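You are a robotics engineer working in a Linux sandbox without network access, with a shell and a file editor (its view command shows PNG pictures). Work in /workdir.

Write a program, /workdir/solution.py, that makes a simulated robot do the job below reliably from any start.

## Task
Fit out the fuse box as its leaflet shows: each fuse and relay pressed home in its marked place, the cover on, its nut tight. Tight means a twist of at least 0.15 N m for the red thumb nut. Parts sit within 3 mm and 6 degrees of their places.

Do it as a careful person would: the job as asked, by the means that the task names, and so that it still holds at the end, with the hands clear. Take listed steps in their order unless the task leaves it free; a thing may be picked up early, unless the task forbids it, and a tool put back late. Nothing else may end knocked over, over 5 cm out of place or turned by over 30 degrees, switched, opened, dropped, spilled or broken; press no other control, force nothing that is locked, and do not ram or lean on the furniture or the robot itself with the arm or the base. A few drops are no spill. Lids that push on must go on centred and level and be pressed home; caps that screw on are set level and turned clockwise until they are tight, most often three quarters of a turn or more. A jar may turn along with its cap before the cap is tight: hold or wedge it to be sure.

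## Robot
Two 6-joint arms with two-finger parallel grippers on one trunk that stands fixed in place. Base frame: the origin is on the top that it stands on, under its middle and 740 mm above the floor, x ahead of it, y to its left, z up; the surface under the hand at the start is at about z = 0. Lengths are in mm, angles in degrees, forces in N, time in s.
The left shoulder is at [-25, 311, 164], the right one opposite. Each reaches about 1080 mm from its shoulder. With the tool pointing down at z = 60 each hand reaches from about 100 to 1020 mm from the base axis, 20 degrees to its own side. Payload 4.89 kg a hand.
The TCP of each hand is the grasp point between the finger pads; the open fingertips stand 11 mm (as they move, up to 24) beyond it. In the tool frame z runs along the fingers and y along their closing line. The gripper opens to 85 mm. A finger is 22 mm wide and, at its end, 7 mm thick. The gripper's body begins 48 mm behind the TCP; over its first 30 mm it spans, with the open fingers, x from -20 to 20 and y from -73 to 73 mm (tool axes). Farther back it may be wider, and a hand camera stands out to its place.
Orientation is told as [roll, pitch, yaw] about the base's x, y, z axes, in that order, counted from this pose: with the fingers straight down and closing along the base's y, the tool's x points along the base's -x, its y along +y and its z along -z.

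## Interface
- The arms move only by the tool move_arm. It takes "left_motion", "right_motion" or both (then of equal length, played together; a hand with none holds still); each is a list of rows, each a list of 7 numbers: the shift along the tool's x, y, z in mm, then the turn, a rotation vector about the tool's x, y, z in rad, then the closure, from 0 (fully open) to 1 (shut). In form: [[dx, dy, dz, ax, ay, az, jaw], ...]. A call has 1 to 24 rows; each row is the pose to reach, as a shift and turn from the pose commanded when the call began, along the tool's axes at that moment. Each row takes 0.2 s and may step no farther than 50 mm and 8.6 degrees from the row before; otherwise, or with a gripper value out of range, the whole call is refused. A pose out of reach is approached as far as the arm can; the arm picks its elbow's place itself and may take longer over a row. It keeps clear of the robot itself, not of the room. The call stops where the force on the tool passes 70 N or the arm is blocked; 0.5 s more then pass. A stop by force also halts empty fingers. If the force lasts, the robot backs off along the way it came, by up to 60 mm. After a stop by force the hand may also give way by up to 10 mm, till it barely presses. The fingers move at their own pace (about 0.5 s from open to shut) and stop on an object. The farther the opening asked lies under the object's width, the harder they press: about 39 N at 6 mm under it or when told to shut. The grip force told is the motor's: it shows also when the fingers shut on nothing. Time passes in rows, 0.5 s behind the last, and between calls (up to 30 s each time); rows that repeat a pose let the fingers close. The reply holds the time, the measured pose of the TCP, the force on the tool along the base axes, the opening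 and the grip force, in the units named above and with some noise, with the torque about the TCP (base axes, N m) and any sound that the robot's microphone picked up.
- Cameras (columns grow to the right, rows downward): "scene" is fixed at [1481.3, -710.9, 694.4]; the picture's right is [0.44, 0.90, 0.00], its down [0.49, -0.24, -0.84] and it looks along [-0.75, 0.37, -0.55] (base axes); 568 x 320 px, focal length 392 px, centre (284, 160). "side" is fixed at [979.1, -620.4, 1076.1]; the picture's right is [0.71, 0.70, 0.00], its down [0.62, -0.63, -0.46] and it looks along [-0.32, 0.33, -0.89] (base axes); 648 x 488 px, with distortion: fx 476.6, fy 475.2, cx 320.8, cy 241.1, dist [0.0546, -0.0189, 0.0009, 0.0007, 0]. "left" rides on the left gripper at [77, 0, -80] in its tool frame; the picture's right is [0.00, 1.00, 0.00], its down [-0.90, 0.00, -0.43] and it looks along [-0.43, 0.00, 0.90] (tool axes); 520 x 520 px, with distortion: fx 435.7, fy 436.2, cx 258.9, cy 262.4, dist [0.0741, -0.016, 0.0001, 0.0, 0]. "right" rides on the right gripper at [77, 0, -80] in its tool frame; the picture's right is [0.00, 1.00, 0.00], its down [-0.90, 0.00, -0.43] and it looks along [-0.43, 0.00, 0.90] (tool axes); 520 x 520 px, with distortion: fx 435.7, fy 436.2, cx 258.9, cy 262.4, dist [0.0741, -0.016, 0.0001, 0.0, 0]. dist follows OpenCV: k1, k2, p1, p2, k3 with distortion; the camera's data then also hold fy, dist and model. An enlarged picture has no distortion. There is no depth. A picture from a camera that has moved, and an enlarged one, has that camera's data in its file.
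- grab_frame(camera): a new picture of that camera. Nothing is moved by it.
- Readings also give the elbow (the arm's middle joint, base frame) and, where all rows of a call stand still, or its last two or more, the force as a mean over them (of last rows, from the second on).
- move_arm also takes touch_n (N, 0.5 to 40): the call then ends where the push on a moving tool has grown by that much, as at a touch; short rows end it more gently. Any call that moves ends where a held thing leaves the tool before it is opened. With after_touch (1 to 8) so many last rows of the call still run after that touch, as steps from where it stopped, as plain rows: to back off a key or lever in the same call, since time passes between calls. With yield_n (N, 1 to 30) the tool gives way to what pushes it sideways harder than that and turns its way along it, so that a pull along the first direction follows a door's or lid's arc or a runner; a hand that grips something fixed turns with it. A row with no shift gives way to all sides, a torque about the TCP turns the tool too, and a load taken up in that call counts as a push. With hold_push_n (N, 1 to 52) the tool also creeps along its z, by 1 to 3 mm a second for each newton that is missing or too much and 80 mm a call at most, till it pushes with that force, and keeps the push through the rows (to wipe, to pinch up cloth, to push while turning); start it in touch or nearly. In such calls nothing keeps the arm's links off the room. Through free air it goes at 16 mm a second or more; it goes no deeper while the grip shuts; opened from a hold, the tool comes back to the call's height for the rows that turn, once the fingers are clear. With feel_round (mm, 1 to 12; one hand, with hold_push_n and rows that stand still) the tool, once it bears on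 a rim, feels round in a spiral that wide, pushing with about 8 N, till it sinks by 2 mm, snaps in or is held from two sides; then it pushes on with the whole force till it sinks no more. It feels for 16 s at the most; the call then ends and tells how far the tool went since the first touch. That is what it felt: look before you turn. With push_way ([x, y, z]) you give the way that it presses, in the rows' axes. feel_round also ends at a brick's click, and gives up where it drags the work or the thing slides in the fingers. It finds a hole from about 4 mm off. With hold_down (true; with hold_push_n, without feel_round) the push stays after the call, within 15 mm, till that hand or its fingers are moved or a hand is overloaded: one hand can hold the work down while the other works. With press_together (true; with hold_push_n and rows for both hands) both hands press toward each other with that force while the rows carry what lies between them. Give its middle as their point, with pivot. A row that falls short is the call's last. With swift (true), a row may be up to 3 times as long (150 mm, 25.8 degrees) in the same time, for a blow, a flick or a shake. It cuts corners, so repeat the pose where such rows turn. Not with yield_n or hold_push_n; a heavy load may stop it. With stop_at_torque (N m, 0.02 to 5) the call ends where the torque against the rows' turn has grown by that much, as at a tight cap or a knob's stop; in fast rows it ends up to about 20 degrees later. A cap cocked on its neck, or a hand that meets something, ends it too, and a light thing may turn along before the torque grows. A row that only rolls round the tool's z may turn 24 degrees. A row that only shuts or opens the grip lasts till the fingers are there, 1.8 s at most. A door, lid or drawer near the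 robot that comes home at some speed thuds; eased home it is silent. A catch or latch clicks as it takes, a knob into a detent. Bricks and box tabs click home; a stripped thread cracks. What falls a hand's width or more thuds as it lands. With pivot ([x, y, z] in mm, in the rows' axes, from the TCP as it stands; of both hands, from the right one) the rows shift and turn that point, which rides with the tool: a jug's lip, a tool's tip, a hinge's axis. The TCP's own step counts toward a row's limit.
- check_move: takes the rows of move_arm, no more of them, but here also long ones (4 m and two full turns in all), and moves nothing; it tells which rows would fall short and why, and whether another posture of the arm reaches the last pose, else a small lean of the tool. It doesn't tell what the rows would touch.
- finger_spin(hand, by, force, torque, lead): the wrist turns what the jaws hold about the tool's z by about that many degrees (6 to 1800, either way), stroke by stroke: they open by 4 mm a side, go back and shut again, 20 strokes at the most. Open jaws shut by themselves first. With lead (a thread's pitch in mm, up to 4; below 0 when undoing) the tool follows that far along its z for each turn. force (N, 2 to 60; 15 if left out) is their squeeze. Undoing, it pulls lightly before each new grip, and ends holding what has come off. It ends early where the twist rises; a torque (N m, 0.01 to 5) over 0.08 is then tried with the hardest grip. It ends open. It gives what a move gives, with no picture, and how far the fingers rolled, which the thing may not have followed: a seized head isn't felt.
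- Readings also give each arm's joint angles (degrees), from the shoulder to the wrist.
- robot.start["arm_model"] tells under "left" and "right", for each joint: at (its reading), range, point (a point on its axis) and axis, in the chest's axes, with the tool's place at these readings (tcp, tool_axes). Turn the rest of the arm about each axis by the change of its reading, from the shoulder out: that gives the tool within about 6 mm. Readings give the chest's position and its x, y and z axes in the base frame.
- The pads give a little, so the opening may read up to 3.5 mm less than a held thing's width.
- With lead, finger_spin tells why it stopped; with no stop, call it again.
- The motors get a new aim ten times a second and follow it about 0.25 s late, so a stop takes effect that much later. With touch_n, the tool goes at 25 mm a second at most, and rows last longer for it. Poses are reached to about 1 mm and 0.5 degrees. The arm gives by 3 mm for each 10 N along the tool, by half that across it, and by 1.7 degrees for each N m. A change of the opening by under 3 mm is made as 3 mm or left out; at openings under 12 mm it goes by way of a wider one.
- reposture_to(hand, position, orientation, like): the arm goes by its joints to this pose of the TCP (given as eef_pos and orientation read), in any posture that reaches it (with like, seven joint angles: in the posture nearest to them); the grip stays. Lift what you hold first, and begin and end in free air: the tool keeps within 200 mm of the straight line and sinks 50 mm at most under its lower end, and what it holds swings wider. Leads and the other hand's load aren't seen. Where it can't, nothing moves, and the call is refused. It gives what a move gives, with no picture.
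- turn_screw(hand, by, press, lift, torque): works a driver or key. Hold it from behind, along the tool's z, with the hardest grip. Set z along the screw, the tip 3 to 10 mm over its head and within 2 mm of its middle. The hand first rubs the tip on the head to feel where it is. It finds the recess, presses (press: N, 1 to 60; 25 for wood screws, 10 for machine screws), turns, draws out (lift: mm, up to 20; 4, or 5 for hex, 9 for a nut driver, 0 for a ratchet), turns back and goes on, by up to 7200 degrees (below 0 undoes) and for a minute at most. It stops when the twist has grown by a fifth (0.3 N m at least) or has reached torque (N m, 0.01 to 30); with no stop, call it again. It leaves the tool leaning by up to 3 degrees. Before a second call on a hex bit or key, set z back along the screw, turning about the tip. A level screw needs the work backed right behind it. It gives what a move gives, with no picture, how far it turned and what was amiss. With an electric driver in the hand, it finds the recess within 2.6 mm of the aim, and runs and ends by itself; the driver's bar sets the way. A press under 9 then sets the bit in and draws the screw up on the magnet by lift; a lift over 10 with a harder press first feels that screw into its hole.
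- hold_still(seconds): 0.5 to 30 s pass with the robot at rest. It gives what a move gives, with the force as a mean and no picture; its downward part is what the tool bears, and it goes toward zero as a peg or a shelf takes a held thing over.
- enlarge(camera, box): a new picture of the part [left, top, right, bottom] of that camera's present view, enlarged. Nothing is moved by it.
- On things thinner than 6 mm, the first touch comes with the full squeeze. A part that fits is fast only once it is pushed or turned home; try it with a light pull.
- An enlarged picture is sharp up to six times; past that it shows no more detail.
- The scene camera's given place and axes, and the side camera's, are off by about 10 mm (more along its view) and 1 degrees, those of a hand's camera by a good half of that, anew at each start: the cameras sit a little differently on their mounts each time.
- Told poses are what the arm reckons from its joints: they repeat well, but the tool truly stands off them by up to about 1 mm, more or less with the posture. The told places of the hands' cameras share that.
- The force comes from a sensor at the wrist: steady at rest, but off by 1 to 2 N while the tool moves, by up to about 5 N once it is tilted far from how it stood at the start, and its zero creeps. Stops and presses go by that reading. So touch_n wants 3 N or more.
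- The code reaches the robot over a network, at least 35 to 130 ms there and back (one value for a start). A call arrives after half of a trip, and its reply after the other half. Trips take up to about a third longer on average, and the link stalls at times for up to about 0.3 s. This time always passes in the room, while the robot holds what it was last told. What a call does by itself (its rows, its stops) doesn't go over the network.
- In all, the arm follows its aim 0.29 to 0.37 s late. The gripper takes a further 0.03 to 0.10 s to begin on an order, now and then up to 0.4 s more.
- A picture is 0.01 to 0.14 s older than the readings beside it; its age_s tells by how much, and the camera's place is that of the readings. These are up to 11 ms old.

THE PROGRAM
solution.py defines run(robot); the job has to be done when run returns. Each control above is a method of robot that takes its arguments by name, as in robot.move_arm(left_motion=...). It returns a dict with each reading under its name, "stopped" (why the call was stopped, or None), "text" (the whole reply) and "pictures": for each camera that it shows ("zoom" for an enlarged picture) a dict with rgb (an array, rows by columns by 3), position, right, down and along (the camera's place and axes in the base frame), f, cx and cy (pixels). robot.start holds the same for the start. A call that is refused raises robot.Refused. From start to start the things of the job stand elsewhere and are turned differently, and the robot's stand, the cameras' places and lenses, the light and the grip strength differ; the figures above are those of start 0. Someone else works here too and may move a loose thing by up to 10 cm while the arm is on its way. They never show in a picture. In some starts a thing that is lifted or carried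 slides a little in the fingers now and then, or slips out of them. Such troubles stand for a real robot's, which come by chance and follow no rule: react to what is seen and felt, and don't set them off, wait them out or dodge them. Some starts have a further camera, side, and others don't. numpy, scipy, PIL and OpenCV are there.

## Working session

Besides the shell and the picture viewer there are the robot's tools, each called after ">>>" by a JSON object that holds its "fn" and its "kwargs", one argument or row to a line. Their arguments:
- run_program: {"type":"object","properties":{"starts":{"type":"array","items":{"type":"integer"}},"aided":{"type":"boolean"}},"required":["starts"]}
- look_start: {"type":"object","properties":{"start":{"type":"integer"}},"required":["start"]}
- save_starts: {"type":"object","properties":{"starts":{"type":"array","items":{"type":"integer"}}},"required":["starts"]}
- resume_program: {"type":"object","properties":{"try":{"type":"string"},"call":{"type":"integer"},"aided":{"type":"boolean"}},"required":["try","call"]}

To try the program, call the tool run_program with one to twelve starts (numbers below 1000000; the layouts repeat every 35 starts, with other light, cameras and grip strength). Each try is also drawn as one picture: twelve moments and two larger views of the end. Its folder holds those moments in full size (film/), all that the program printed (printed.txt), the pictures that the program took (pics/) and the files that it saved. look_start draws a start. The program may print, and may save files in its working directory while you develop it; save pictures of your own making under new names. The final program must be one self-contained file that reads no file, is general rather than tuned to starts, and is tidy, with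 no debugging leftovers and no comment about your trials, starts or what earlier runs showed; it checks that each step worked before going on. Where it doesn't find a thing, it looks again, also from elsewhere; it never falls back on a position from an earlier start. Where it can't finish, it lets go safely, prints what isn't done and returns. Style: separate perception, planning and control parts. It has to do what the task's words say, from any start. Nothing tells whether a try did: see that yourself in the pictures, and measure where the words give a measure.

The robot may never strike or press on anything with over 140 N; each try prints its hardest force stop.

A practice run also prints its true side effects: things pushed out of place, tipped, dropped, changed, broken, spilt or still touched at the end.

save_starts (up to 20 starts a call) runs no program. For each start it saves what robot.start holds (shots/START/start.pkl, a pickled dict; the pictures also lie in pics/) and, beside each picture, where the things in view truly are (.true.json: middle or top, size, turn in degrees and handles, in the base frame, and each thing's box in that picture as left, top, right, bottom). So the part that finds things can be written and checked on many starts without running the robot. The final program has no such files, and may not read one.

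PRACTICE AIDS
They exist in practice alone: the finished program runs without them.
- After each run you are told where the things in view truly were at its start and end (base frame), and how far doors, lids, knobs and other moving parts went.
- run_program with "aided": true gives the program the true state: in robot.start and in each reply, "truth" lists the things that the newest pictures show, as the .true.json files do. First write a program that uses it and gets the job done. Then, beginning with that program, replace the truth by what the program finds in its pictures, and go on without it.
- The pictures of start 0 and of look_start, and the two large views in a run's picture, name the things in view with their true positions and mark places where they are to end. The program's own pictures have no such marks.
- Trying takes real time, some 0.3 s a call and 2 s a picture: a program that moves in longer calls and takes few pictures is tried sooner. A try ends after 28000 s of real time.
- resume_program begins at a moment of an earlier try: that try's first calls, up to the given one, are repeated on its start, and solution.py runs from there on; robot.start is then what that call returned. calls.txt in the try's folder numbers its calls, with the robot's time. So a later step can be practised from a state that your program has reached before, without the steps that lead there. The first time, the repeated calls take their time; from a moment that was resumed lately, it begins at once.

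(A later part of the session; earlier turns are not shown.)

```bash
cd /workdir && ls && wc -l src/*.py && cat dev.sh build.sh && cat dev/wrap.py
```

```text
build.sh
dev
dev.sh
last.sh
mont.py
pics
runs
shots
solution.py
src
start0
survey.py
survey.txt
tile.py
v
    90 src/a_geometry.py
   215 src/b_shapes.py
   149 src/c_camera.py
   187 src/d_fitting.py
   331 src/e_finding.py
    42 src/f_bench.py
   176 src/g_routes.py
   226 src/h_grasps.py
   144 src/i_control.py
   113 src/j_handling.py
   162 src/k_scout.py
   264 src/l_job.py
  2099 total
#!/bin/bash
cd /workdir; ./build.sh && cat dev/sol.py dev/wrap.py > solution.py && (cd /tmp && python3 -c "import sys; sys.path.insert(0,'/workdir'); import solution") && echo built
#!/bin/bash
# joins src/*.py into one file: build.sh [out]
cd /workdir; python3 - "$@" <<'P'
import glob,sys
out=sys.argv[1] if len(sys.argv)>1 else 'dev/sol.py'
open(out,'w').write('\n\n'.join(open(f).read().strip('\n')+'\n' for f in sorted(glob.glob('src/*.py'))))
P


# ---------------- dev wrapper: logs calls, pictures and truth
import pickle, time, traceback, sys
np.set_printoptions(suppress=True,precision=1,linewidth=250)
LOG=[]; TR={}; OUT=open('trace.txt','w'); JOB=[None]; CUR=[None]; SUM=[]
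TN={p.name:{'fuse':'large '+p.name,'relay':p.name,'cover':'clear fuse cover','nut':'red thumb nut'}[p.kind] for p in PARTS}
def say(*a): print(*a,file=OUT,flush=True)
def terr(part,F):
    t=TR.get(TN[part.name])
    if not t: return ''
    c=apply(F,np.array([[0,0,{'fuse':5,'relay':7.5,'nut':7.5,'cover':33.5}[part.kind]]]))[0]
    yaw=np.degrees(np.arctan2(-F[1,2],-F[0,2])) if t['tilt']>30 else yaw_of(F); m=360 if t['tilt']>30 else 180
    return f"err {c-t['centre']} yaw {(yaw-t['yaw']+m/2)%m-m/2:.1f} tilt {angle_between(F[:3,2],Z):.1f}/{t['tilt']}"
class Spy:
    def __init__(s,r): s.r=r; s.start=r.start; s.Refused=r.Refused; s.n=0; s.inhand=None; s.note(r.start)
    def note(s,rep):
        hold=JOB[0] and JOB[0].arm.hold
        if not hold: s.inhand=None
        for t in rep.get('truth') or []:
            if 'yaw' not in t or 'centre' not in t: continue
            o=TR.get(t['name'])
            if hold and t['name']==TN[hold.part.name]:
                if 'right_eef_pos' not in rep: TR[t['name']]=t; continue
                c=apply(inv(tool_pose(rep['right_eef_pos'],rep['right_orientation'])),np.array([t['centre']],float))[0]
                if s.inhand is not None and norm(c-s.inhand)>2.8: say('      SLID #%d'%s.n,s.inhand,'->',c,'at',rep['right_eef_pos'],'t',rep['t'])
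                if s.inhand is None or norm(c-s.inhand)>2.8: s.inhand=c
            elif o and 'vent' not in t['name'] and (norm(np.subtract(o['centre'],t['centre']))>2.5 or abs((o['yaw']-t['yaw']+180)%360-180)>(2 if t['name']!=TN.get(CUR[0]) else 10) and 'relay' not in t['name'] and 'nut' not in t['name']): say('      TRUTH #%d'%s.n,t['name'],o['centre'],o['yaw'],'->',t['centre'],t['yaw'],t['tilt'],'tcp',rep.get('right_eef_pos'),'t',rep.get('t'))
            TR[t['name']]=t
    def __getattr__(s,k):
        def f(**kw):
            rep=getattr(s.r,k)(**kw); s.n+=1; s.note(rep)
            if k in ('grab_frame','enlarge'):
                a=JOB[0].arm; LOG.append(dict(n=s.n,pic=list(rep['pictures'].values())[0],tool=a.tool,gap=a.gap,load=[tuple(o) for o in a.load],truth=rep.get('truth'))); say('    #%d picture %d'%(s.n,len(LOG)-1))
            elif set(kw)-{'right_motion','touch_n'} or rep['stopped'] or rep.get('heard'):
                say('    #%d'%s.n,k[:6],{a:b for a,b in kw.items() if a not in('right_motion','left_motion','push_way','hand')},rep['right_eef_pos'],rep['right_orientation'],'F',rep['right_wrist_force'],'gap',rep['right_finger_gap'],(rep['stopped'] or '').split('hand): ')[-1][:(9 if 'changed by' in (rep['stopped'] or '') else 40)],*[b for a,b in rep.items() if a in('heard','the right tool went since the first touch','fingers rolled','stops so far')])
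            return rep
        return f
def hook(owner,name,after=None,before=None):
    g=owner[name] if isinstance(owner,dict) else getattr(owner,name)
    def f(*a,**k):
        if before: before(*a,**k)
        t=time.process_time(); r=g(*a,**k)
        if after: after(r,time.process_time()-t,*a,**k)
        return r
    if isinstance(owner,dict): owner[name]=f
    else: setattr(owner,name,f)
G=globals(); PN={p.name:p for p in PARTS}
def state():
    j=JOB[0]; b=j.bench; h=j.arm.hold; return dict(fixtures=dict(b.fixtures),scenery=[tuple(o) for o in b.scenery],outline=b.outline,places=dict(b.places),seated=[p.name for p in b.seated],error=j.arm.camera.error.copy(),white=j.arm.camera.white.copy(),hold=h and (h.part.name,h.tool,h.width),aim=j.arm.aim,n=j.arm.robot.n)
EV=[]
def ev(kind,**k): EV.append(dict(kind=kind,pic=len(LOG)-1,state=state(),truth=dict(TR),**k))
hook(G,'find_parts',lambda r,t,parts,views,bench,region:(ev('find',parts=[p.name for p in parts],nviews=len(views),region=region,result={n:tuple(s) for n,s in r.items()}),[say('  found',n,'%.2f'%s.rating,PN[n].shape.middle_at(s.frame),terr(PN[n],s.frame)) for n,s in r.items()],say('  find e%d %.0fs missing'%(len(EV)-1,t),[p.name for p in parts if p.name not in r])))
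hook(G,'refit_part',lambda r,t,part,frame,view,others:(ev('refit',part=part.name,frame=frame,result=r.frame,rating=r.rating),say('  refit e%d %.2f moved %.1f/%.1f'%(len(EV)-1,r.rating,*difference(frame@part.shape.body.frame,r.frame@part.shape.body.frame)),terr(part,r.frame))))
def fx(name):
    F=JOB[0].bench.fixtures[name]; T=TR.get('fuse '+name); return '%s %s %.2f %s'%(name,F[:2,3],yaw_of(F),T and (T['centre'][:2],T['yaw']))
hook(G,'slots_in_sight',lambda r,t,view,pattern,frame,solids:(lambda m:say('  slots due',r,'seen',m and (len(m.points),round(float(drift(m,frame)),1))))(match_pattern(view,pattern,frame)))
hook(Scout,'check',lambda r,t,s,n:(ev('check',fixture=n),say('  check e%d'%(len(EV)-1),r,fx(n)),r or SUM.append('check-'+n)))
hook(Scout,'locate',lambda r,t,s,n:(ev('locate',fixture=n,nviews=len(r)),say('  locate e%d %.0fs'%(len(EV)-1,t),len(r),fx(n))))
hook(G,'is_home',lambda r,t,part,seat,views,others:(say('  home',part.name,r,'%.2f'%Fit(part.shape,views,others).refine(seat,sliding(.5,1),1.2,.8).rating),r or SUM.append('review-'+part.name)))
hook(Scout,'follow_up',None,lambda s,part,views,region:(ev('follow',part=part.name,nviews=len(views),region=region),say('  follow_up e%d'%(len(EV)-1),len(views))))
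hook(Scout,'survey',lambda r,t,s:(ev('survey'),say('survey %.0fs cam'%t,s.arm.camera.error,fx('block'),fx('stand'),'scenery',[(o.frame[:2,3].round(),round(float(yaw_of(o.frame))),o.half[:2].round()) for o in s.bench.scenery if o.frame[2,3] in(.5,30)],[(k,v['centre'][:2],v['yaw']) for k,v in TR.items() if 'leaflet' in k])))
hook(Errand,'run',lambda r,t,e:say('  => %s %.0fs'%(e.part in e.bench.seated,t),TR.get(TN[e.part.name],{}).get('centre')),lambda e:(CUR.__setitem__(0,e.part.name),say('==',e.part.name)))
hook(Planner,'choose_grasp',lambda r,t,s,*a:(ev('grasp',part=s.part.name),say(' grasp e%d'%(len(EV)-1),r and ('lean %.0f'%angle_between((s.bench.places[s.part.name]@r.tool)[:3,2],-Z),r.tool[:3,3],round(float(r.width),1)),'%.1fs'%t)))
hook(Planner,'choose_slide',lambda r,t,s:(say(' slide',r and r[1],'%.1fs'%t),SUM.append('slide')))
hook(Planner,'choose_goal',lambda r,t,s,*a:(ev('goal',part=s.part.name),say(' goal e%d'%(len(EV)-1),r and (r.rank,r.place[:3,3]),'%.1fs'%t)))
hook(G,'touch_down',lambda r,t,arm,target,*a:say('  touch at %+.1f'%r,(arm.tool-target)[:2,3]))
hook(G,'plug_in',lambda r,t,arm,target:(say('  plugged',r,(arm.tool-target)[:3,3]),r or SUM.append('nosnap')))
for _n in ('close_cover','press_home','set_nut'): hook(G,_n,lambda r,t,arm,target,_n=_n:say('  '+_n,(arm.tool-target)[:3,3]))
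hook(Errand,'put_back',None,lambda e:(say('  PUT BACK'),SUM.append('putback')))
def _init(s,msg): Exception.__init__(s,msg); say('  !! SETBACK',msg); SUM.append((CUR[0] or '')[:3]+':'+msg.replace('it ','')[:18])
Setback.__init__=_init
def run(robot):
    spy=Spy(robot); JOB[0]=Job(spy)
    try: JOB[0].run()
    except Exception: say(traceback.format_exc()); print(traceback.format_exc()[-600:])
    say('calls',spy.n,'pictures',len(LOG),'cpu %.0f'%time.process_time()); say('SUM',SUM); print(' | '.join(SUM)[:300])
    pickle.dump(dict(log=LOG,events=EV),open('log.pkl','wb'))
```

```bash
cd /workdir && cat src/i_control.py src/j_handling.py
```

```text
# ======================================================================
# Control: moving the right hand
# ======================================================================

ROWS_A_CALL = 22
LEFT_PARKING = (390, 240, 440)
GIVE = 0.3                        # mm by which the arm yields to each newton


class Setback(Exception):
    """A step didn't go as planned; the job goes on from a fresh look."""


class Slip(Setback):
    """The part that was held is gone."""


class Arm:
    """The right arm, its gripper and its camera."""

    def __init__(self, robot):
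        self.robot, self.reply, self.camera = robot, robot.start, Camera()
        self.aim = self.tool          # the pose last commanded
        self.opening = FULL_GAP       # the opening last commanded
        self.hold = None              # how a part is held, if one is
        self.heard = ""               # sounds since the last listen()

    @property
    def tool(self):
        return tool_pose(self.reply["right_eef_pos"], self.reply["right_orientation"])

    @property
    def gap(self):
        return self.reply["right_finger_gap"]

    @property
    def load(self):
        return self.hold.load() if self.hold else []

    def height_over(self, target):
        return self.tool[2, 3] - target[2, 3]

    def call(self, control, **arguments):
        try:
            self.reply = control(**arguments)
        except self.robot.Refused as refusal:
            raise Setback(f"a move was refused: {refusal}")
        self.heard += str(self.reply.get("heard") or "")
        return self.reply["stopped"] or ""

    def listen(self):
        heard, self.heard = self.heard, ""
        return heard

    def follow(self, tools, **options):
        """Moves through the poses, a row each; gives the reason if it was stopped."""
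        for first in range(0, len(tools), ROWS_A_CALL):
            batch = np.array(tools[first:first + ROWS_A_CALL])
            steps = inv(self.aim) @ batch
            closure = np.full(len(steps), np.clip(1 - self.opening / FULL_GAP, 0, 1))
            rows = np.c_[steps[:, :3, 3], Rotation.from_matrix(steps[:, :3, :3]).as_rotvec(), closure]
            stopped = self.call(self.robot.move_arm, right_motion=rows.tolist(), **options)
            self.aim = self.tool if stopped or "hold_push_n" in options else batch[-1]
            if self.hold and (abs(self.gap - self.hold.width) > 4 or "left the tool" in stopped):
                self.hold = None
                raise Slip("it slipped out of the fingers")
            if stopped:
                return stopped
        return ""

    def travel(self, legs):
        """Follows the legs of a route through free air, pausing at each corner; tells whether the hand got there."""
        stopped = self.follow([tool for leg in legs for tool in (*leg[1:], leg[-1])])
        if stopped:
            raise Setback(f"the arm was stopped on its way: {stopped}")
        miss, twist = difference(self.aim, self.tool)
        if miss > 1.8 or twist > 1.0:
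            self.aim = self.tool
        return miss < 10 and twist < 4

    def shift(self, vector, step=ROW_SHIFT, **options):
        """A straight move from the pose last commanded."""
        shares = spread(0, 1, step / max(norm(vector), 1e-3))[1:, None]
        return self.follow([*(pose(shares * vector) @ self.aim), pose(vector) @ self.aim], **options)

    def rise_to(self, height):
        """Goes straight up, gently at first, unless the hand is that high already."""
        rise = height - self.aim[2, 3]
        if rise > 1:
            heights = np.r_[spread(0, min(rise, 20), 10), spread(min(rise, 20), rise, 20)][1:]
            self.travel([pose(np.r_[0, heights][:, None] * Z) @ self.aim])

    def settle(self, target, tolerance=0.4):
        """Brings the TCP exactly to a pose close by. Short hops free the joints, which stick a little."""
        if not self.travel([glide(self.aim, target)]):
            raise Setback("the place is out of reach")
        for number in range(4):
            error = (self.tool - target)[:3, 3]
            if norm(error * (1, 1, 0.5)) < tolerance:
                break
            if number:
                self.aim = pose(0.7 * error) @ self.aim
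            self.follow([pose((2, 2, 3)) @ target, target, target])

    def lower(self, depth, careful=np.inf, touch=4.0):
        """Goes down by `depth`, slowly over the last part, until something is touched; tells whether it was."""
        brisk = max(depth - careful, 0)
        drops = np.r_[spread(0, brisk, 5.0)[1:], spread(brisk, depth, 1.5)[1:], depth]
        return bool(self.follow(pose(-drops[:, None] * Z) @ self.aim, touch_n=touch))

    def press(self, force, path=None, **options):
        """Presses straight down with a steady force, at rest or along a path, and then eases off; gives what was felt."""
        rows = [self.aim] * 8 if path is None else path
        felt = self.follow(rows, hold_push_n=force, push_way=(-self.aim[2, :3]).tolist(), **options)
        push = self.reply["right_wrist_force"][2]
        if push > 6:
            self.shift(GIVE * (push - 3) * Z, step=3)
            self.aim = self.tool
        return felt

    def grip(self, opening):
        self.opening = opening
        self.follow([self.aim] * 2)

    def let_go(self):
        self.hold = None
        self.grip(min(self.gap + PLAY, FULL_GAP))

    def spin(self, angle, torque):
        """Turns a nut stroke by stroke, following its thread; gives how far the fingers rolled and why they stopped."""
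        stopped = self.call(self.robot.finger_spin, hand="right", by=angle, force=20, torque=torque,
                            lead=float(np.copysign(THREAD_PITCH, angle)))
        self.aim, self.opening = self.tool, self.gap
        return np.copysign(self.reply.get("fingers rolled", 0), angle), stopped

    def picture(self):
        return View(self.robot.grab_frame(camera="right")["pictures"]["right"], self.tool, self.gap, self.camera, self.load)

    def park_left_hand(self):
        """Lifts the left hand and takes it aside, out of the right arm's way."""
        start = tool_pose(self.reply["left_eef_pos"], self.reply["left_orientation"])
        corners = np.array([start[:3, 3], (*start[:2, 3], LEFT_PARKING[2]), LEFT_PARKING])
        places = np.concatenate([np.linspace(a, b, int(norm(b - a) / 40) + 2)[1:] for a, b in zip(corners, corners[1:])])
        self.call(self.robot.move_arm, left_motion=np.c_[apply(inv(start), places), np.zeros((len(places), 4))].tolist())
# ======================================================================
# Control: handling the parts, guided by touch
# ======================================================================
# A target is the tool's pose with the part in its place. A part may have sagged
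# in the fingers, so heights are judged with that much allowance.

SAG = 6.0
NUT_TORQUE = 0.25                 # N m; the task asks for 0.15 at least


def approach(arm, target, height, tolerance=0.4):
    """Comes down to that height over the target, feeling the way, and lines up with it."""
    drop = arm.aim[2, 3] - target[2, 3] - height
    if drop > 1:
        arm.travel([glide(arm.aim, raised(target, height + drop))])
        if arm.lower(drop, careful=0, touch=6.0):
            raise Setback("something is in the way")
    arm.settle(raised(target, height), tolerance)


def touch_down(arm, target, height, tolerance=0.4):
    """Comes down on the target from that height until the hand or the part bears; gives the height at which it does."""
    approach(arm, target, height, tolerance)
    if not arm.lower(height + 5):
        raise Setback("there is nothing under it")
    return arm.height_over(target)


def close_on(arm, hold, frame):
    """Goes down round the part and shuts the fingers on it."""
    grasp = frame @ hold.tool
    arm.settle(raised(grasp, PICK_HOVER / 2), 0.7)
    touched = arm.lower(PICK_HOVER / 2, careful=10)
    if arm.height_over(grasp) > 3:
        raise Setback("the fingers met something on the way down")
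    if touched:
        arm.shift(1.2 * Z)
    arm.grip(0)
    if abs(arm.gap - hold.width) > 3.5:
        arm.grip(hold.width + PLAY)
        raise Setback("the fingers didn't close on it")
    arm.hold = hold._replace(tool=hold.tool @ pose((inv(grasp) @ arm.tool)[:3, 3] * (1, 0, 1)))


def lift_off(arm):
    if arm.shift(15 * Z, step=5, touch_n=12):
        arm.let_go()
        raise Slip("it is stuck")


def slide_over(arm, target, shift):
    """Draws a part over the table under the shut fingertips."""
    touch_down(arm, target, 15, 1.0)
    path = [arm.aim] * 3 + [pose(share * shift) @ arm.aim for share in spread(0, 1, 4 / norm(shift))]
    arm.press(5, path + path[-1:])


def set_down(arm, target):
    touch_down(arm, target, SAG + 3, 0.8)
    arm.shift(0.8 * Z)


def stand_up(arm, target, along, sagging):
    """Sets a fuse's blades into a slot that runs `along`, feeling for it mostly the way in which the fuse may have sagged."""
    across = np.cross(Z, along) * np.copysign(1, np.cross(Z, along) @ sagging)
    for offset in (0 * Z, 1.5 * across, -1.5 * across, 3 * sagging, 4.5 * sagging, 2 * along, -2 * along, 6 * sagging, -3 * across):
        if touch_down(arm, pose(-offset * (1, 1, 0)) @ target, BLADE_LENGTH + SAG, 0.5) < SAG + 1.5:
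            arm.shift(0.8 * Z)
            return
    raise Setback("its blades didn't find the stand's slot")


def plug_in(arm, target):
    """Pushes a fuse or a relay into its slots; tells whether it snapped home."""
    arm.listen()
    first = touch_down(arm, target, BLADE_LENGTH + SAG + 2)
    arm.press(26, feel_round=4)
    last = arm.height_over(target)
    if "snap" in arm.listen() and last < SAG + 1:
        return True
    if last > max(first - 5, 3):
        raise Setback("its blades didn't find their slots")
    return False


def press_home(arm, target):
    """Presses on the head of a fuse or a relay that stands in its slots."""
    touch_down(arm, target, BLADE_LENGTH + 3, 0.8)
    arm.press(35)
    if abs(arm.height_over(target)) > 2.5:
        raise Setback("it doesn't go home")


def close_cover(arm, target):
    """Lets the cover down over the stud and round the deck, and presses it home."""
    def bears_high():
        return arm.height_over(target) > SAG + 4

    touch_down(arm, target, STUD_TOP - COVER_TOP + SAG + 4)
    if bears_high():
        arm.press(12, feel_round=4)
    if not bears_high():
        arm.press(20)
    if bears_high():
        raise Setback("it didn't go down over the block")
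    return True


def set_nut(arm, target):
    """Sets the nut over the stud's end, where it rests on the thread."""
    touch_down(arm, target, NUT_TURNS * THREAD_PITCH + SAG + 9)
    if "sank" not in arm.press(6, feel_round=3):
        raise Setback("it didn't go over the stud")
```

```bash
cd /workdir && cat src/k_scout.py src/l_job.py
```

```text
# ======================================================================
# Control: looking about
# ======================================================================

WORK_AREA = ((200, -650), (1250, 100))
LOOKOUT_HEIGHT = 330.0
LOOKOUTS = [((560, -400, 330), (0, 25, 0)), ((740, -400, 310), (0, 15, 0)), ((850, -400, 290), (0, 0, 0)),
            ((830, -280, 310), (0, 0, -30)), ((720, -270, 320), (0, 12, 0)), ((560, -270, 330), (0, 20, 20)),
            ((560, -330, 340), (0, -15, 90)), ((740, -330, 330), (0, 0, 90)), ((860, -330, 320), (0, -10, 70))]


class Scout:
    """Takes the hand camera to where it can see things, and keeps the bench up to date."""

    def __init__(self, arm, bench):
        self.arm, self.bench = arm, bench
        self.disputed = set()         # things that the last look didn't show where expected

    def go(self, target):
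        """Takes the hand to a pose by a free route; tells whether it got there."""
        arm = self.arm
        legs = Room(self.bench.solids()).route(arm.aim, target, max(arm.gap, arm.opening), arm.load)
        return legs is not None and arm.travel(legs)

    def overview(self, number=0):
        """Pictures of the whole work area from high up; each round is taken from somewhat different places."""
        views = []
        for place, angles in LOOKOUTS:
            lookout = within_reach(tool_pose(place, np.add(angles, (0, 0, (0, 35, -35)[number % 3]))))
            if self.arm.travel([glide(self.arm.aim, lookout)]) if self.bench.outline is None else self.go(lookout):
                views.append(self.arm.picture())
        return views

    def look_at(self, point, distance, count=2):
        """Pictures of a point from different sides."""
        arm, views = self.arm, []
        if not arm.hold:
            arm.opening = FULL_GAP
        tools, eyes, costs = look_poses(Room(self.bench.solids()), point, distance, max(arm.gap, arm.opening), arm.load)
        while len(views) < count and np.isfinite(costs).any():
            best = np.argmin(costs + wrist_travel(arm.aim, tools) / 100)
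            costs[best] = np.inf
            if self.go(tools[best]):
                views.append(arm.picture())
                costs += 3 * ramp(angle_between(unit(eyes - point), unit(eyes[best] - point)), 40, 10)
        return views

    def survey(self):
        """Finds the fixtures, the obstacles and the parts."""
        arm, bench, views = self.arm, self.bench, []
        arm.rise_to(LOOKOUT_HEIGHT)
        for number in range(3):
            views += self.overview(number)
            block = find_block(views, arm.camera)
            stand = None if block is None else find_stand(views)
            if stand is not None:
                break
        else:
            raise Setback("the fuse block or the stand is nowhere to be seen")
        bench.fixtures = {"block": block, "stand": stand}
        table = TableMap(views, WORK_AREA)
        bench.outline = table.outline()
        bench.scenery = [solid for frame in table.easels(bench.solids()[1:], SHOULDER) for solid in EASEL.at(frame)]
        bench.places = {name: sighting.frame for name, sighting in find_parts(PARTS, views, bench, WORK_AREA).items()}
        bench.scenery += table.clutter(bench.solids()[1:])
        for part in PARTS:
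            if part.name not in bench.places:
                self.search(part)

    # ---- the block and the stand

    def locate(self, fixture):
        """Finds a fixture afresh, first from nearby, then from high up; gives the pictures."""
        bench, views = self.bench, []
        for number in range(4):
            last = bench.fixtures[fixture]
            views += self.overview(number - 1) if number else self.look_at(self.ground_under(last[:3, 3]), 280)
            if not views:
                continue
            frame = refind_stand(views, last) if fixture == "stand" else refind_block(views, last, bench.seated)
            if frame is not None:
                bench.fixtures[fixture] = frame
                bench.doubted.discard(fixture)
                return views
        raise Setback(f"the {fixture} is nowhere to be seen")

    def check(self, fixture):
        """Looks whether a fixture's slots are where expected, as far as they can be seen from where the hand is."""
        bench = self.bench
        frame, pattern = bench.fixtures[fixture], STAND_SLOTS if fixture == "stand" else free_slots(bench.seated)
        if len(pattern.points) < 4:
            return True
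        view = self.arm.picture()
        due = slots_in_sight(view, pattern, frame, bench.solids())
        match = match_pattern(view, pattern, frame)
        count = len(match.points) if match and drift(match, frame) < 5 else 0
        if count >= 6:
            bench.fixtures[fixture] = locate_pattern([match])
        return self.accept(fixture, due < 4 or count >= due / 2)

    def review(self, parts):
        """Looks the block over; a part that isn't plainly home counts as merely standing in its place."""
        bench = self.bench
        views = self.locate("block")
        for part in [part for part in parts if part in bench.seated]:
            seat = bench.fixtures["block"] @ part.seat
            if not is_home(part, seat, views, bench.solids(part)[1:]):
                bench.seated.remove(part)
                bench.places[part.name] = seat

    def accept(self, name, seen):
        """A thing that isn't seen has to be searched for; once the search has borne it out, a poor look doesn't count."""
        accepted = seen or name in self.disputed
        self.disputed = self.disputed - {name} if accepted else self.disputed | {name}
        return accepted

    # ---- the loose parts

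    def confirm(self, part):
        """Looks at the part from where the hand is and brings its pose up to date; tells whether it is still there."""
        expected = self.bench.places[part.name]
        sighting = refit_part(part, expected, self.arm.picture(), self.bench.solids(part)[1:])
        distance, angle = difference(expected @ part.shape.body.frame, sighting.frame @ part.shape.body.frame)
        seen = sighting.rating > least_rating(part) and distance < 6 and angle < 15
        if seen:
            self.bench.places[part.name] = sighting.frame
        return self.accept(part.name, seen)

    def search(self, part, near=None):
        """Looks for a part, first round the place where it last was, then all over the table; tells whether it was found."""
        views = []
        if near is not None:
            if self.inspect(part, near):
                return True
            views += self.look_at(self.ground_under(near), 380)
            if self.follow_up(part, views, (near[:2] - 170, near[:2] + 170)):
                return True
        for number in range(3):
            views += self.overview(number)
            if self.follow_up(part, views, WORK_AREA):
                return True
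        return False

    def follow_up(self, part, views, region):
        """Takes a close look at each thing in the pictures that could be the part."""
        stand = refind_stand(views, self.bench.fixtures["stand"])
        if stand is not None and difference(stand, self.bench.fixtures["stand"])[0] > 4:
            self.bench.fixtures["stand"] = stand
        return any(self.inspect(part, part.shape.middle_at(sighting.frame))
                   for sighting in sightings_of(part, views, self.bench, region)[:3] if sighting.rating > least_rating(part) - 0.2)

    def inspect(self, part, point):
        """Looks closely for the part round a point."""
        views = self.look_at(self.ground_under(point), 300 if part is LID else 230, 3)
        missing = [other for other in PARTS if other not in self.bench.seated and other.name not in self.bench.places]
        sighting = find_parts(missing, views, self.bench, (point[:2] - 60, point[:2] + 60)).get(part.name) if views else None
        if sighting:
            self.bench.places[part.name] = sighting.frame
        return sighting is not None

    def ground_under(self, point):
        return np.array([*point[:2], min(Solids(self.bench.solids()).height(point[None])[0], STUD_TOP)])
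# ======================================================================
# The job
# ======================================================================

STEPS_A_PART = 40
RANKS = (SEAT, UPRIGHT, FLAT)


class Errand:
    """Brings one part home, in as many steps as it takes."""

    def __init__(self, part, scout):
        self.part, self.scout, self.arm, self.bench = part, scout, scout.arm, scout.bench
        self.last_seen = None         # the point round which to look once the part has been lost sight of
        self.picked_at = None         # the tool's pose when it last took the part up
        self.clear_height = 0.0       # from which the hand last came down
        self.missed_grasps, self.missed_goals = [], []
        self.turned = 0.0             # how far the nut has been run down
        self.trouble = "it is nowhere to be seen"

    @property
    def place(self):
        return self.bench.places.get(self.part.name)

    def run(self):
        for _ in range(STEPS_A_PART):
            if not self.attempt(self.step) or self.part in self.bench.seated:
                break
        if self.arm.hold:
            self.attempt(self.put_back)
        self.attempt(self.back_off)

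    def attempt(self, action):
        """Runs one action; tells whether it is worth going on. After a setback the part is looked for anew."""
        try:
            return action() is not False
        except Setback as setback:
            self.trouble = str(setback)
            self.lose_sight(self.arm.tool[:3, 3] if isinstance(setback, Slip) else None)
            return True

    def lose_sight(self, point=None):
        if self.place is not None:
            self.last_seen = self.part.shape.middle_at(self.bench.places.pop(self.part.name))
        if point is not None:
            self.last_seen = point

    def back_off(self):
        """Frees the fingers of anything that they shouldn't hold, and takes the hand back up."""
        arm = self.arm
        if not arm.hold and arm.opening == 0 and arm.gap > 1:
            arm.let_go()
        height, self.clear_height = self.clear_height, 0.0
        arm.rise_to(height)

    def step(self):
        """Does what is next; gives False if the part can't be found."""
        arm, bench, part = self.arm, self.bench, self.part
        self.back_off()
        if bench.doubted and not (arm.hold and part is LID):
            self.scout.locate(min(bench.doubted))
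        elif arm.hold:
            self.deliver()
        elif self.place is None:
            return self.scout.search(part, self.last_seen)
        elif not self.is_in_seat():
            self.fetch()
        elif part is THUMB_NUT:
            self.tighten()
        else:
            self.press_in()

    def is_in_seat(self):
        """Whether the part stands in its own place on the block, where it only needs driving home."""
        offset = inv(self.bench.fixtures["block"] @ self.part.seat) @ self.place
        return self.part is not LID and norm(offset[:2, 3]) < 5.5 and offset[2, 3] < 8.5 and offset[2, 2] > 0.97

    def hover(self, tool):
        if not self.scout.go(tool):
            raise Setback("the hand can't get there")
        self.clear_height = tool[2, 3]

    def note_home(self):
        self.bench.places.pop(self.part.name, None)
        self.bench.seated.append(self.part)

    # ---- taking the part up

    def fetch(self):
        planner = Planner(self.bench, self.part)
        hold = planner.choose_grasp(self.arm.aim, RANKS, self.missed_grasps)
        slide = planner.choose_slide() if hold is None or len(self.missed_grasps) % 3 == 2 else None
        if slide:
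            self.missed_grasps.append(slide[0])
            return self.slide(*slide)
        self.take(hold)
        self.picked_at, self.missed_goals, self.turned = self.arm.tool, [], 0.0
        self.lose_sight()
        lift_off(self.arm)
        self.missed_grasps = []

    def take(self, hold):
        """Goes over the part, has a last look at it and grips it."""
        if hold is None:
            raise Setback("there is no room to grip it")
        self.missed_grasps.append(self.place @ hold.tool)
        self.arm.opening = hold.width + PLAY
        self.hover(raised(self.place @ hold.tool, PICK_HOVER))
        if not self.scout.confirm(self.part):
            self.missed_grasps.pop()
            raise Setback("it isn't where it was")
        if not Planner(self.bench, self.part).can_grasp(hold):
            raise Setback("there is no room to grip it")
        self.bench.empty_grips.append(self.part.shape.middle_at(self.place))      # until it is gripped
        close_on(self.arm, hold, self.place)
        self.bench.empty_grips.pop()

    def slide(self, tool, shift):
        """Slides a part that can't be gripped where it is into the open."""
        before = self.part.shape.middle_at(self.place)
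        self.arm.opening = 0
        self.hover(raised(tool, PICK_HOVER))
        if not self.scout.confirm(self.part):
            raise Setback("it isn't where it was")
        slide_over(self.arm, pose(self.part.shape.middle_at(self.place) - before) @ tool, shift)
        self.lose_sight(before + shift)

    # ---- putting it down

    def deliver(self):
        """Takes the part to the best goal that hasn't failed too often."""
        arm, bench, part = self.arm, self.bench, self.part
        planner, tries = Planner(bench, part), 1 if part is LID else 2
        goal = planner.choose_goal(arm.aim, arm.hold, [rank for rank in RANKS if self.missed_goals.count(rank) < tries])
        if goal is None:
            return self.put_back()
        self.hover(planner.hover_over(goal, arm.hold))
        bench.doubted.add(goal.fixture)           # until the part is down
        if self.scout.check(goal.fixture):
            self.missed_goals.append(goal.rank)
            place = bench.fixtures[goal.fixture] @ goal.place
            self.seat(place) if goal.rank == SEAT else self.park(place, goal)
            bench.doubted.discard(goal.fixture)

    def park(self, place, goal):
        """Leaves the part on the stand, to be taken again in a better way."""
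        arm = self.arm
        if goal.in_slot:
            sagging = -place[:3, :3] @ (self.picked_at @ inv(arm.hold.tool))[2, :3]
            stand_up(arm, place @ arm.hold.tool, place[:3, 1], sagging)
        else:
            set_down(arm, place @ arm.hold.tool)
        arm.let_go()
        self.bench.places[self.part.name] = place

    def put_back(self):
        """Lets the part down where it was taken from, whichever way it sits in the fingers by now."""
        arm = self.arm
        self.scout.go(raised(self.picked_at, PICK_HOVER))
        self.clear_height = arm.tool[2, 3]
        arm.lower(arm.tool[2, 3], careful=0)
        arm.let_go()
        self.lose_sight(arm.tool[:3, 3])

    # ---- driving it home

    def seat(self, place):
        """Puts the part in its place. A nut, or a plug that didn't snap, is driven home in the next step."""
        arm, part = self.arm, self.part
        target = place @ arm.hold.tool
        if part is THUMB_NUT:
            set_nut(arm, target)
            home, place = False, pose((arm.tool - target)[:3, 3] * (1, 1, 0)) @ place
        elif part is LID:
            home = close_cover(arm, target)
        else:
            home = self.plug(target)
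        arm.let_go()
        self.bench.places[part.name] = place
        if home:
            self.note_home()

    def plug(self, target):
        """A relay looks the same after a quarter turn but its blades don't, so one that won't go in is next tried that way."""
        arm = self.arm
        try:
            return plug_in(arm, target)
        except Setback:
            if arm.hold and self.part.kind == "relay":
                arm.hold = arm.hold._replace(tool=flat_pose(0, 0, 90) @ arm.hold.tool)
            raise

    def press_in(self):
        tool = Planner(self.bench, self.part).pressing_pose(self.bench.fixtures["block"] @ self.part.seat, 0 * Z)
        if tool is None:
            raise Setback("there is no room to press it")
        self.arm.opening = 0
        self.hover(raised(tool, PICK_HOVER))
        press_home(self.arm, tool)
        self.note_home()

    def tighten(self):
        """Runs the nut down until it is tight. One that binds before it can have reached the cover is backed off."""
        arm, start, stopped = self.arm, self.turned, ""
        tool = Planner(self.bench, self.part).spinning_pose()
        arm.opening = NUT_WIDTH + PLAY + 3
        self.hover(raised(tool, PICK_HOVER / 2))
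        approach(arm, tool, 0)
        while not stopped and self.turned - start < 360 * (NUT_TURNS + 2):
            rolled, stopped = arm.spin(720, NUT_TORQUE)
            self.turned += max(rolled, 6)
        if "twist" not in stopped:
            raise Setback(stopped or "it doesn't bite")
        if self.turned < 360 * (NUT_TURNS - 2):
            self.turned += arm.spin(-self.turned - 120, 2 * NUT_TORQUE)[0]
            arm.let_go()
            raise Setback("it binds on the thread")
        self.note_home()


class Job:
    """The leaflet's steps, in their order."""

    def __init__(self, robot):
        self.arm, self.bench = Arm(robot), Bench()
        self.scout = Scout(self.arm, self.bench)
        self.troubles = {}            # what last stood in the way, by the part's name

    def run(self):
        try:
            self.arm.park_left_hand()
            self.scout.survey()
            self.assemble()
            self.withdraw()
        except Setback as setback:
            print(f"The job was broken off: {setback}.")
        for part in PARTS:
            if part not in self.bench.seated:
                print(f"Not done: the {part.name} ({self.troubles.get(part.name, 'its turn never came')}).")

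    def assemble(self):
        plugs = FUSES + RELAYS
        self.fit(plugs)
        self.scout.review(plugs)
        if self.fit(plugs) and (self.fit([LID]) or self.fit([LID])):
            self.bench.doubted.add("block")
            self.fit([THUMB_NUT])

    def fit(self, parts):
        """Brings home those of the parts that aren't; tells whether all are."""
        for part in parts:
            if part not in self.bench.seated:
                errand = Errand(part, self.scout)
                errand.run()
                self.troubles[part.name] = errand.trouble
        return all(part in self.bench.seated for part in parts)

    def withdraw(self):
        if not self.scout.go(tool_pose((650, -420, LOOKOUT_HEIGHT), (0, 0, 0))):
            self.arm.rise_to(LOOKOUT_HEIGHT)


def run(robot):
    Job(robot).run()
```

```bash
cd /workdir && ./dev.sh
```

```text
built
```

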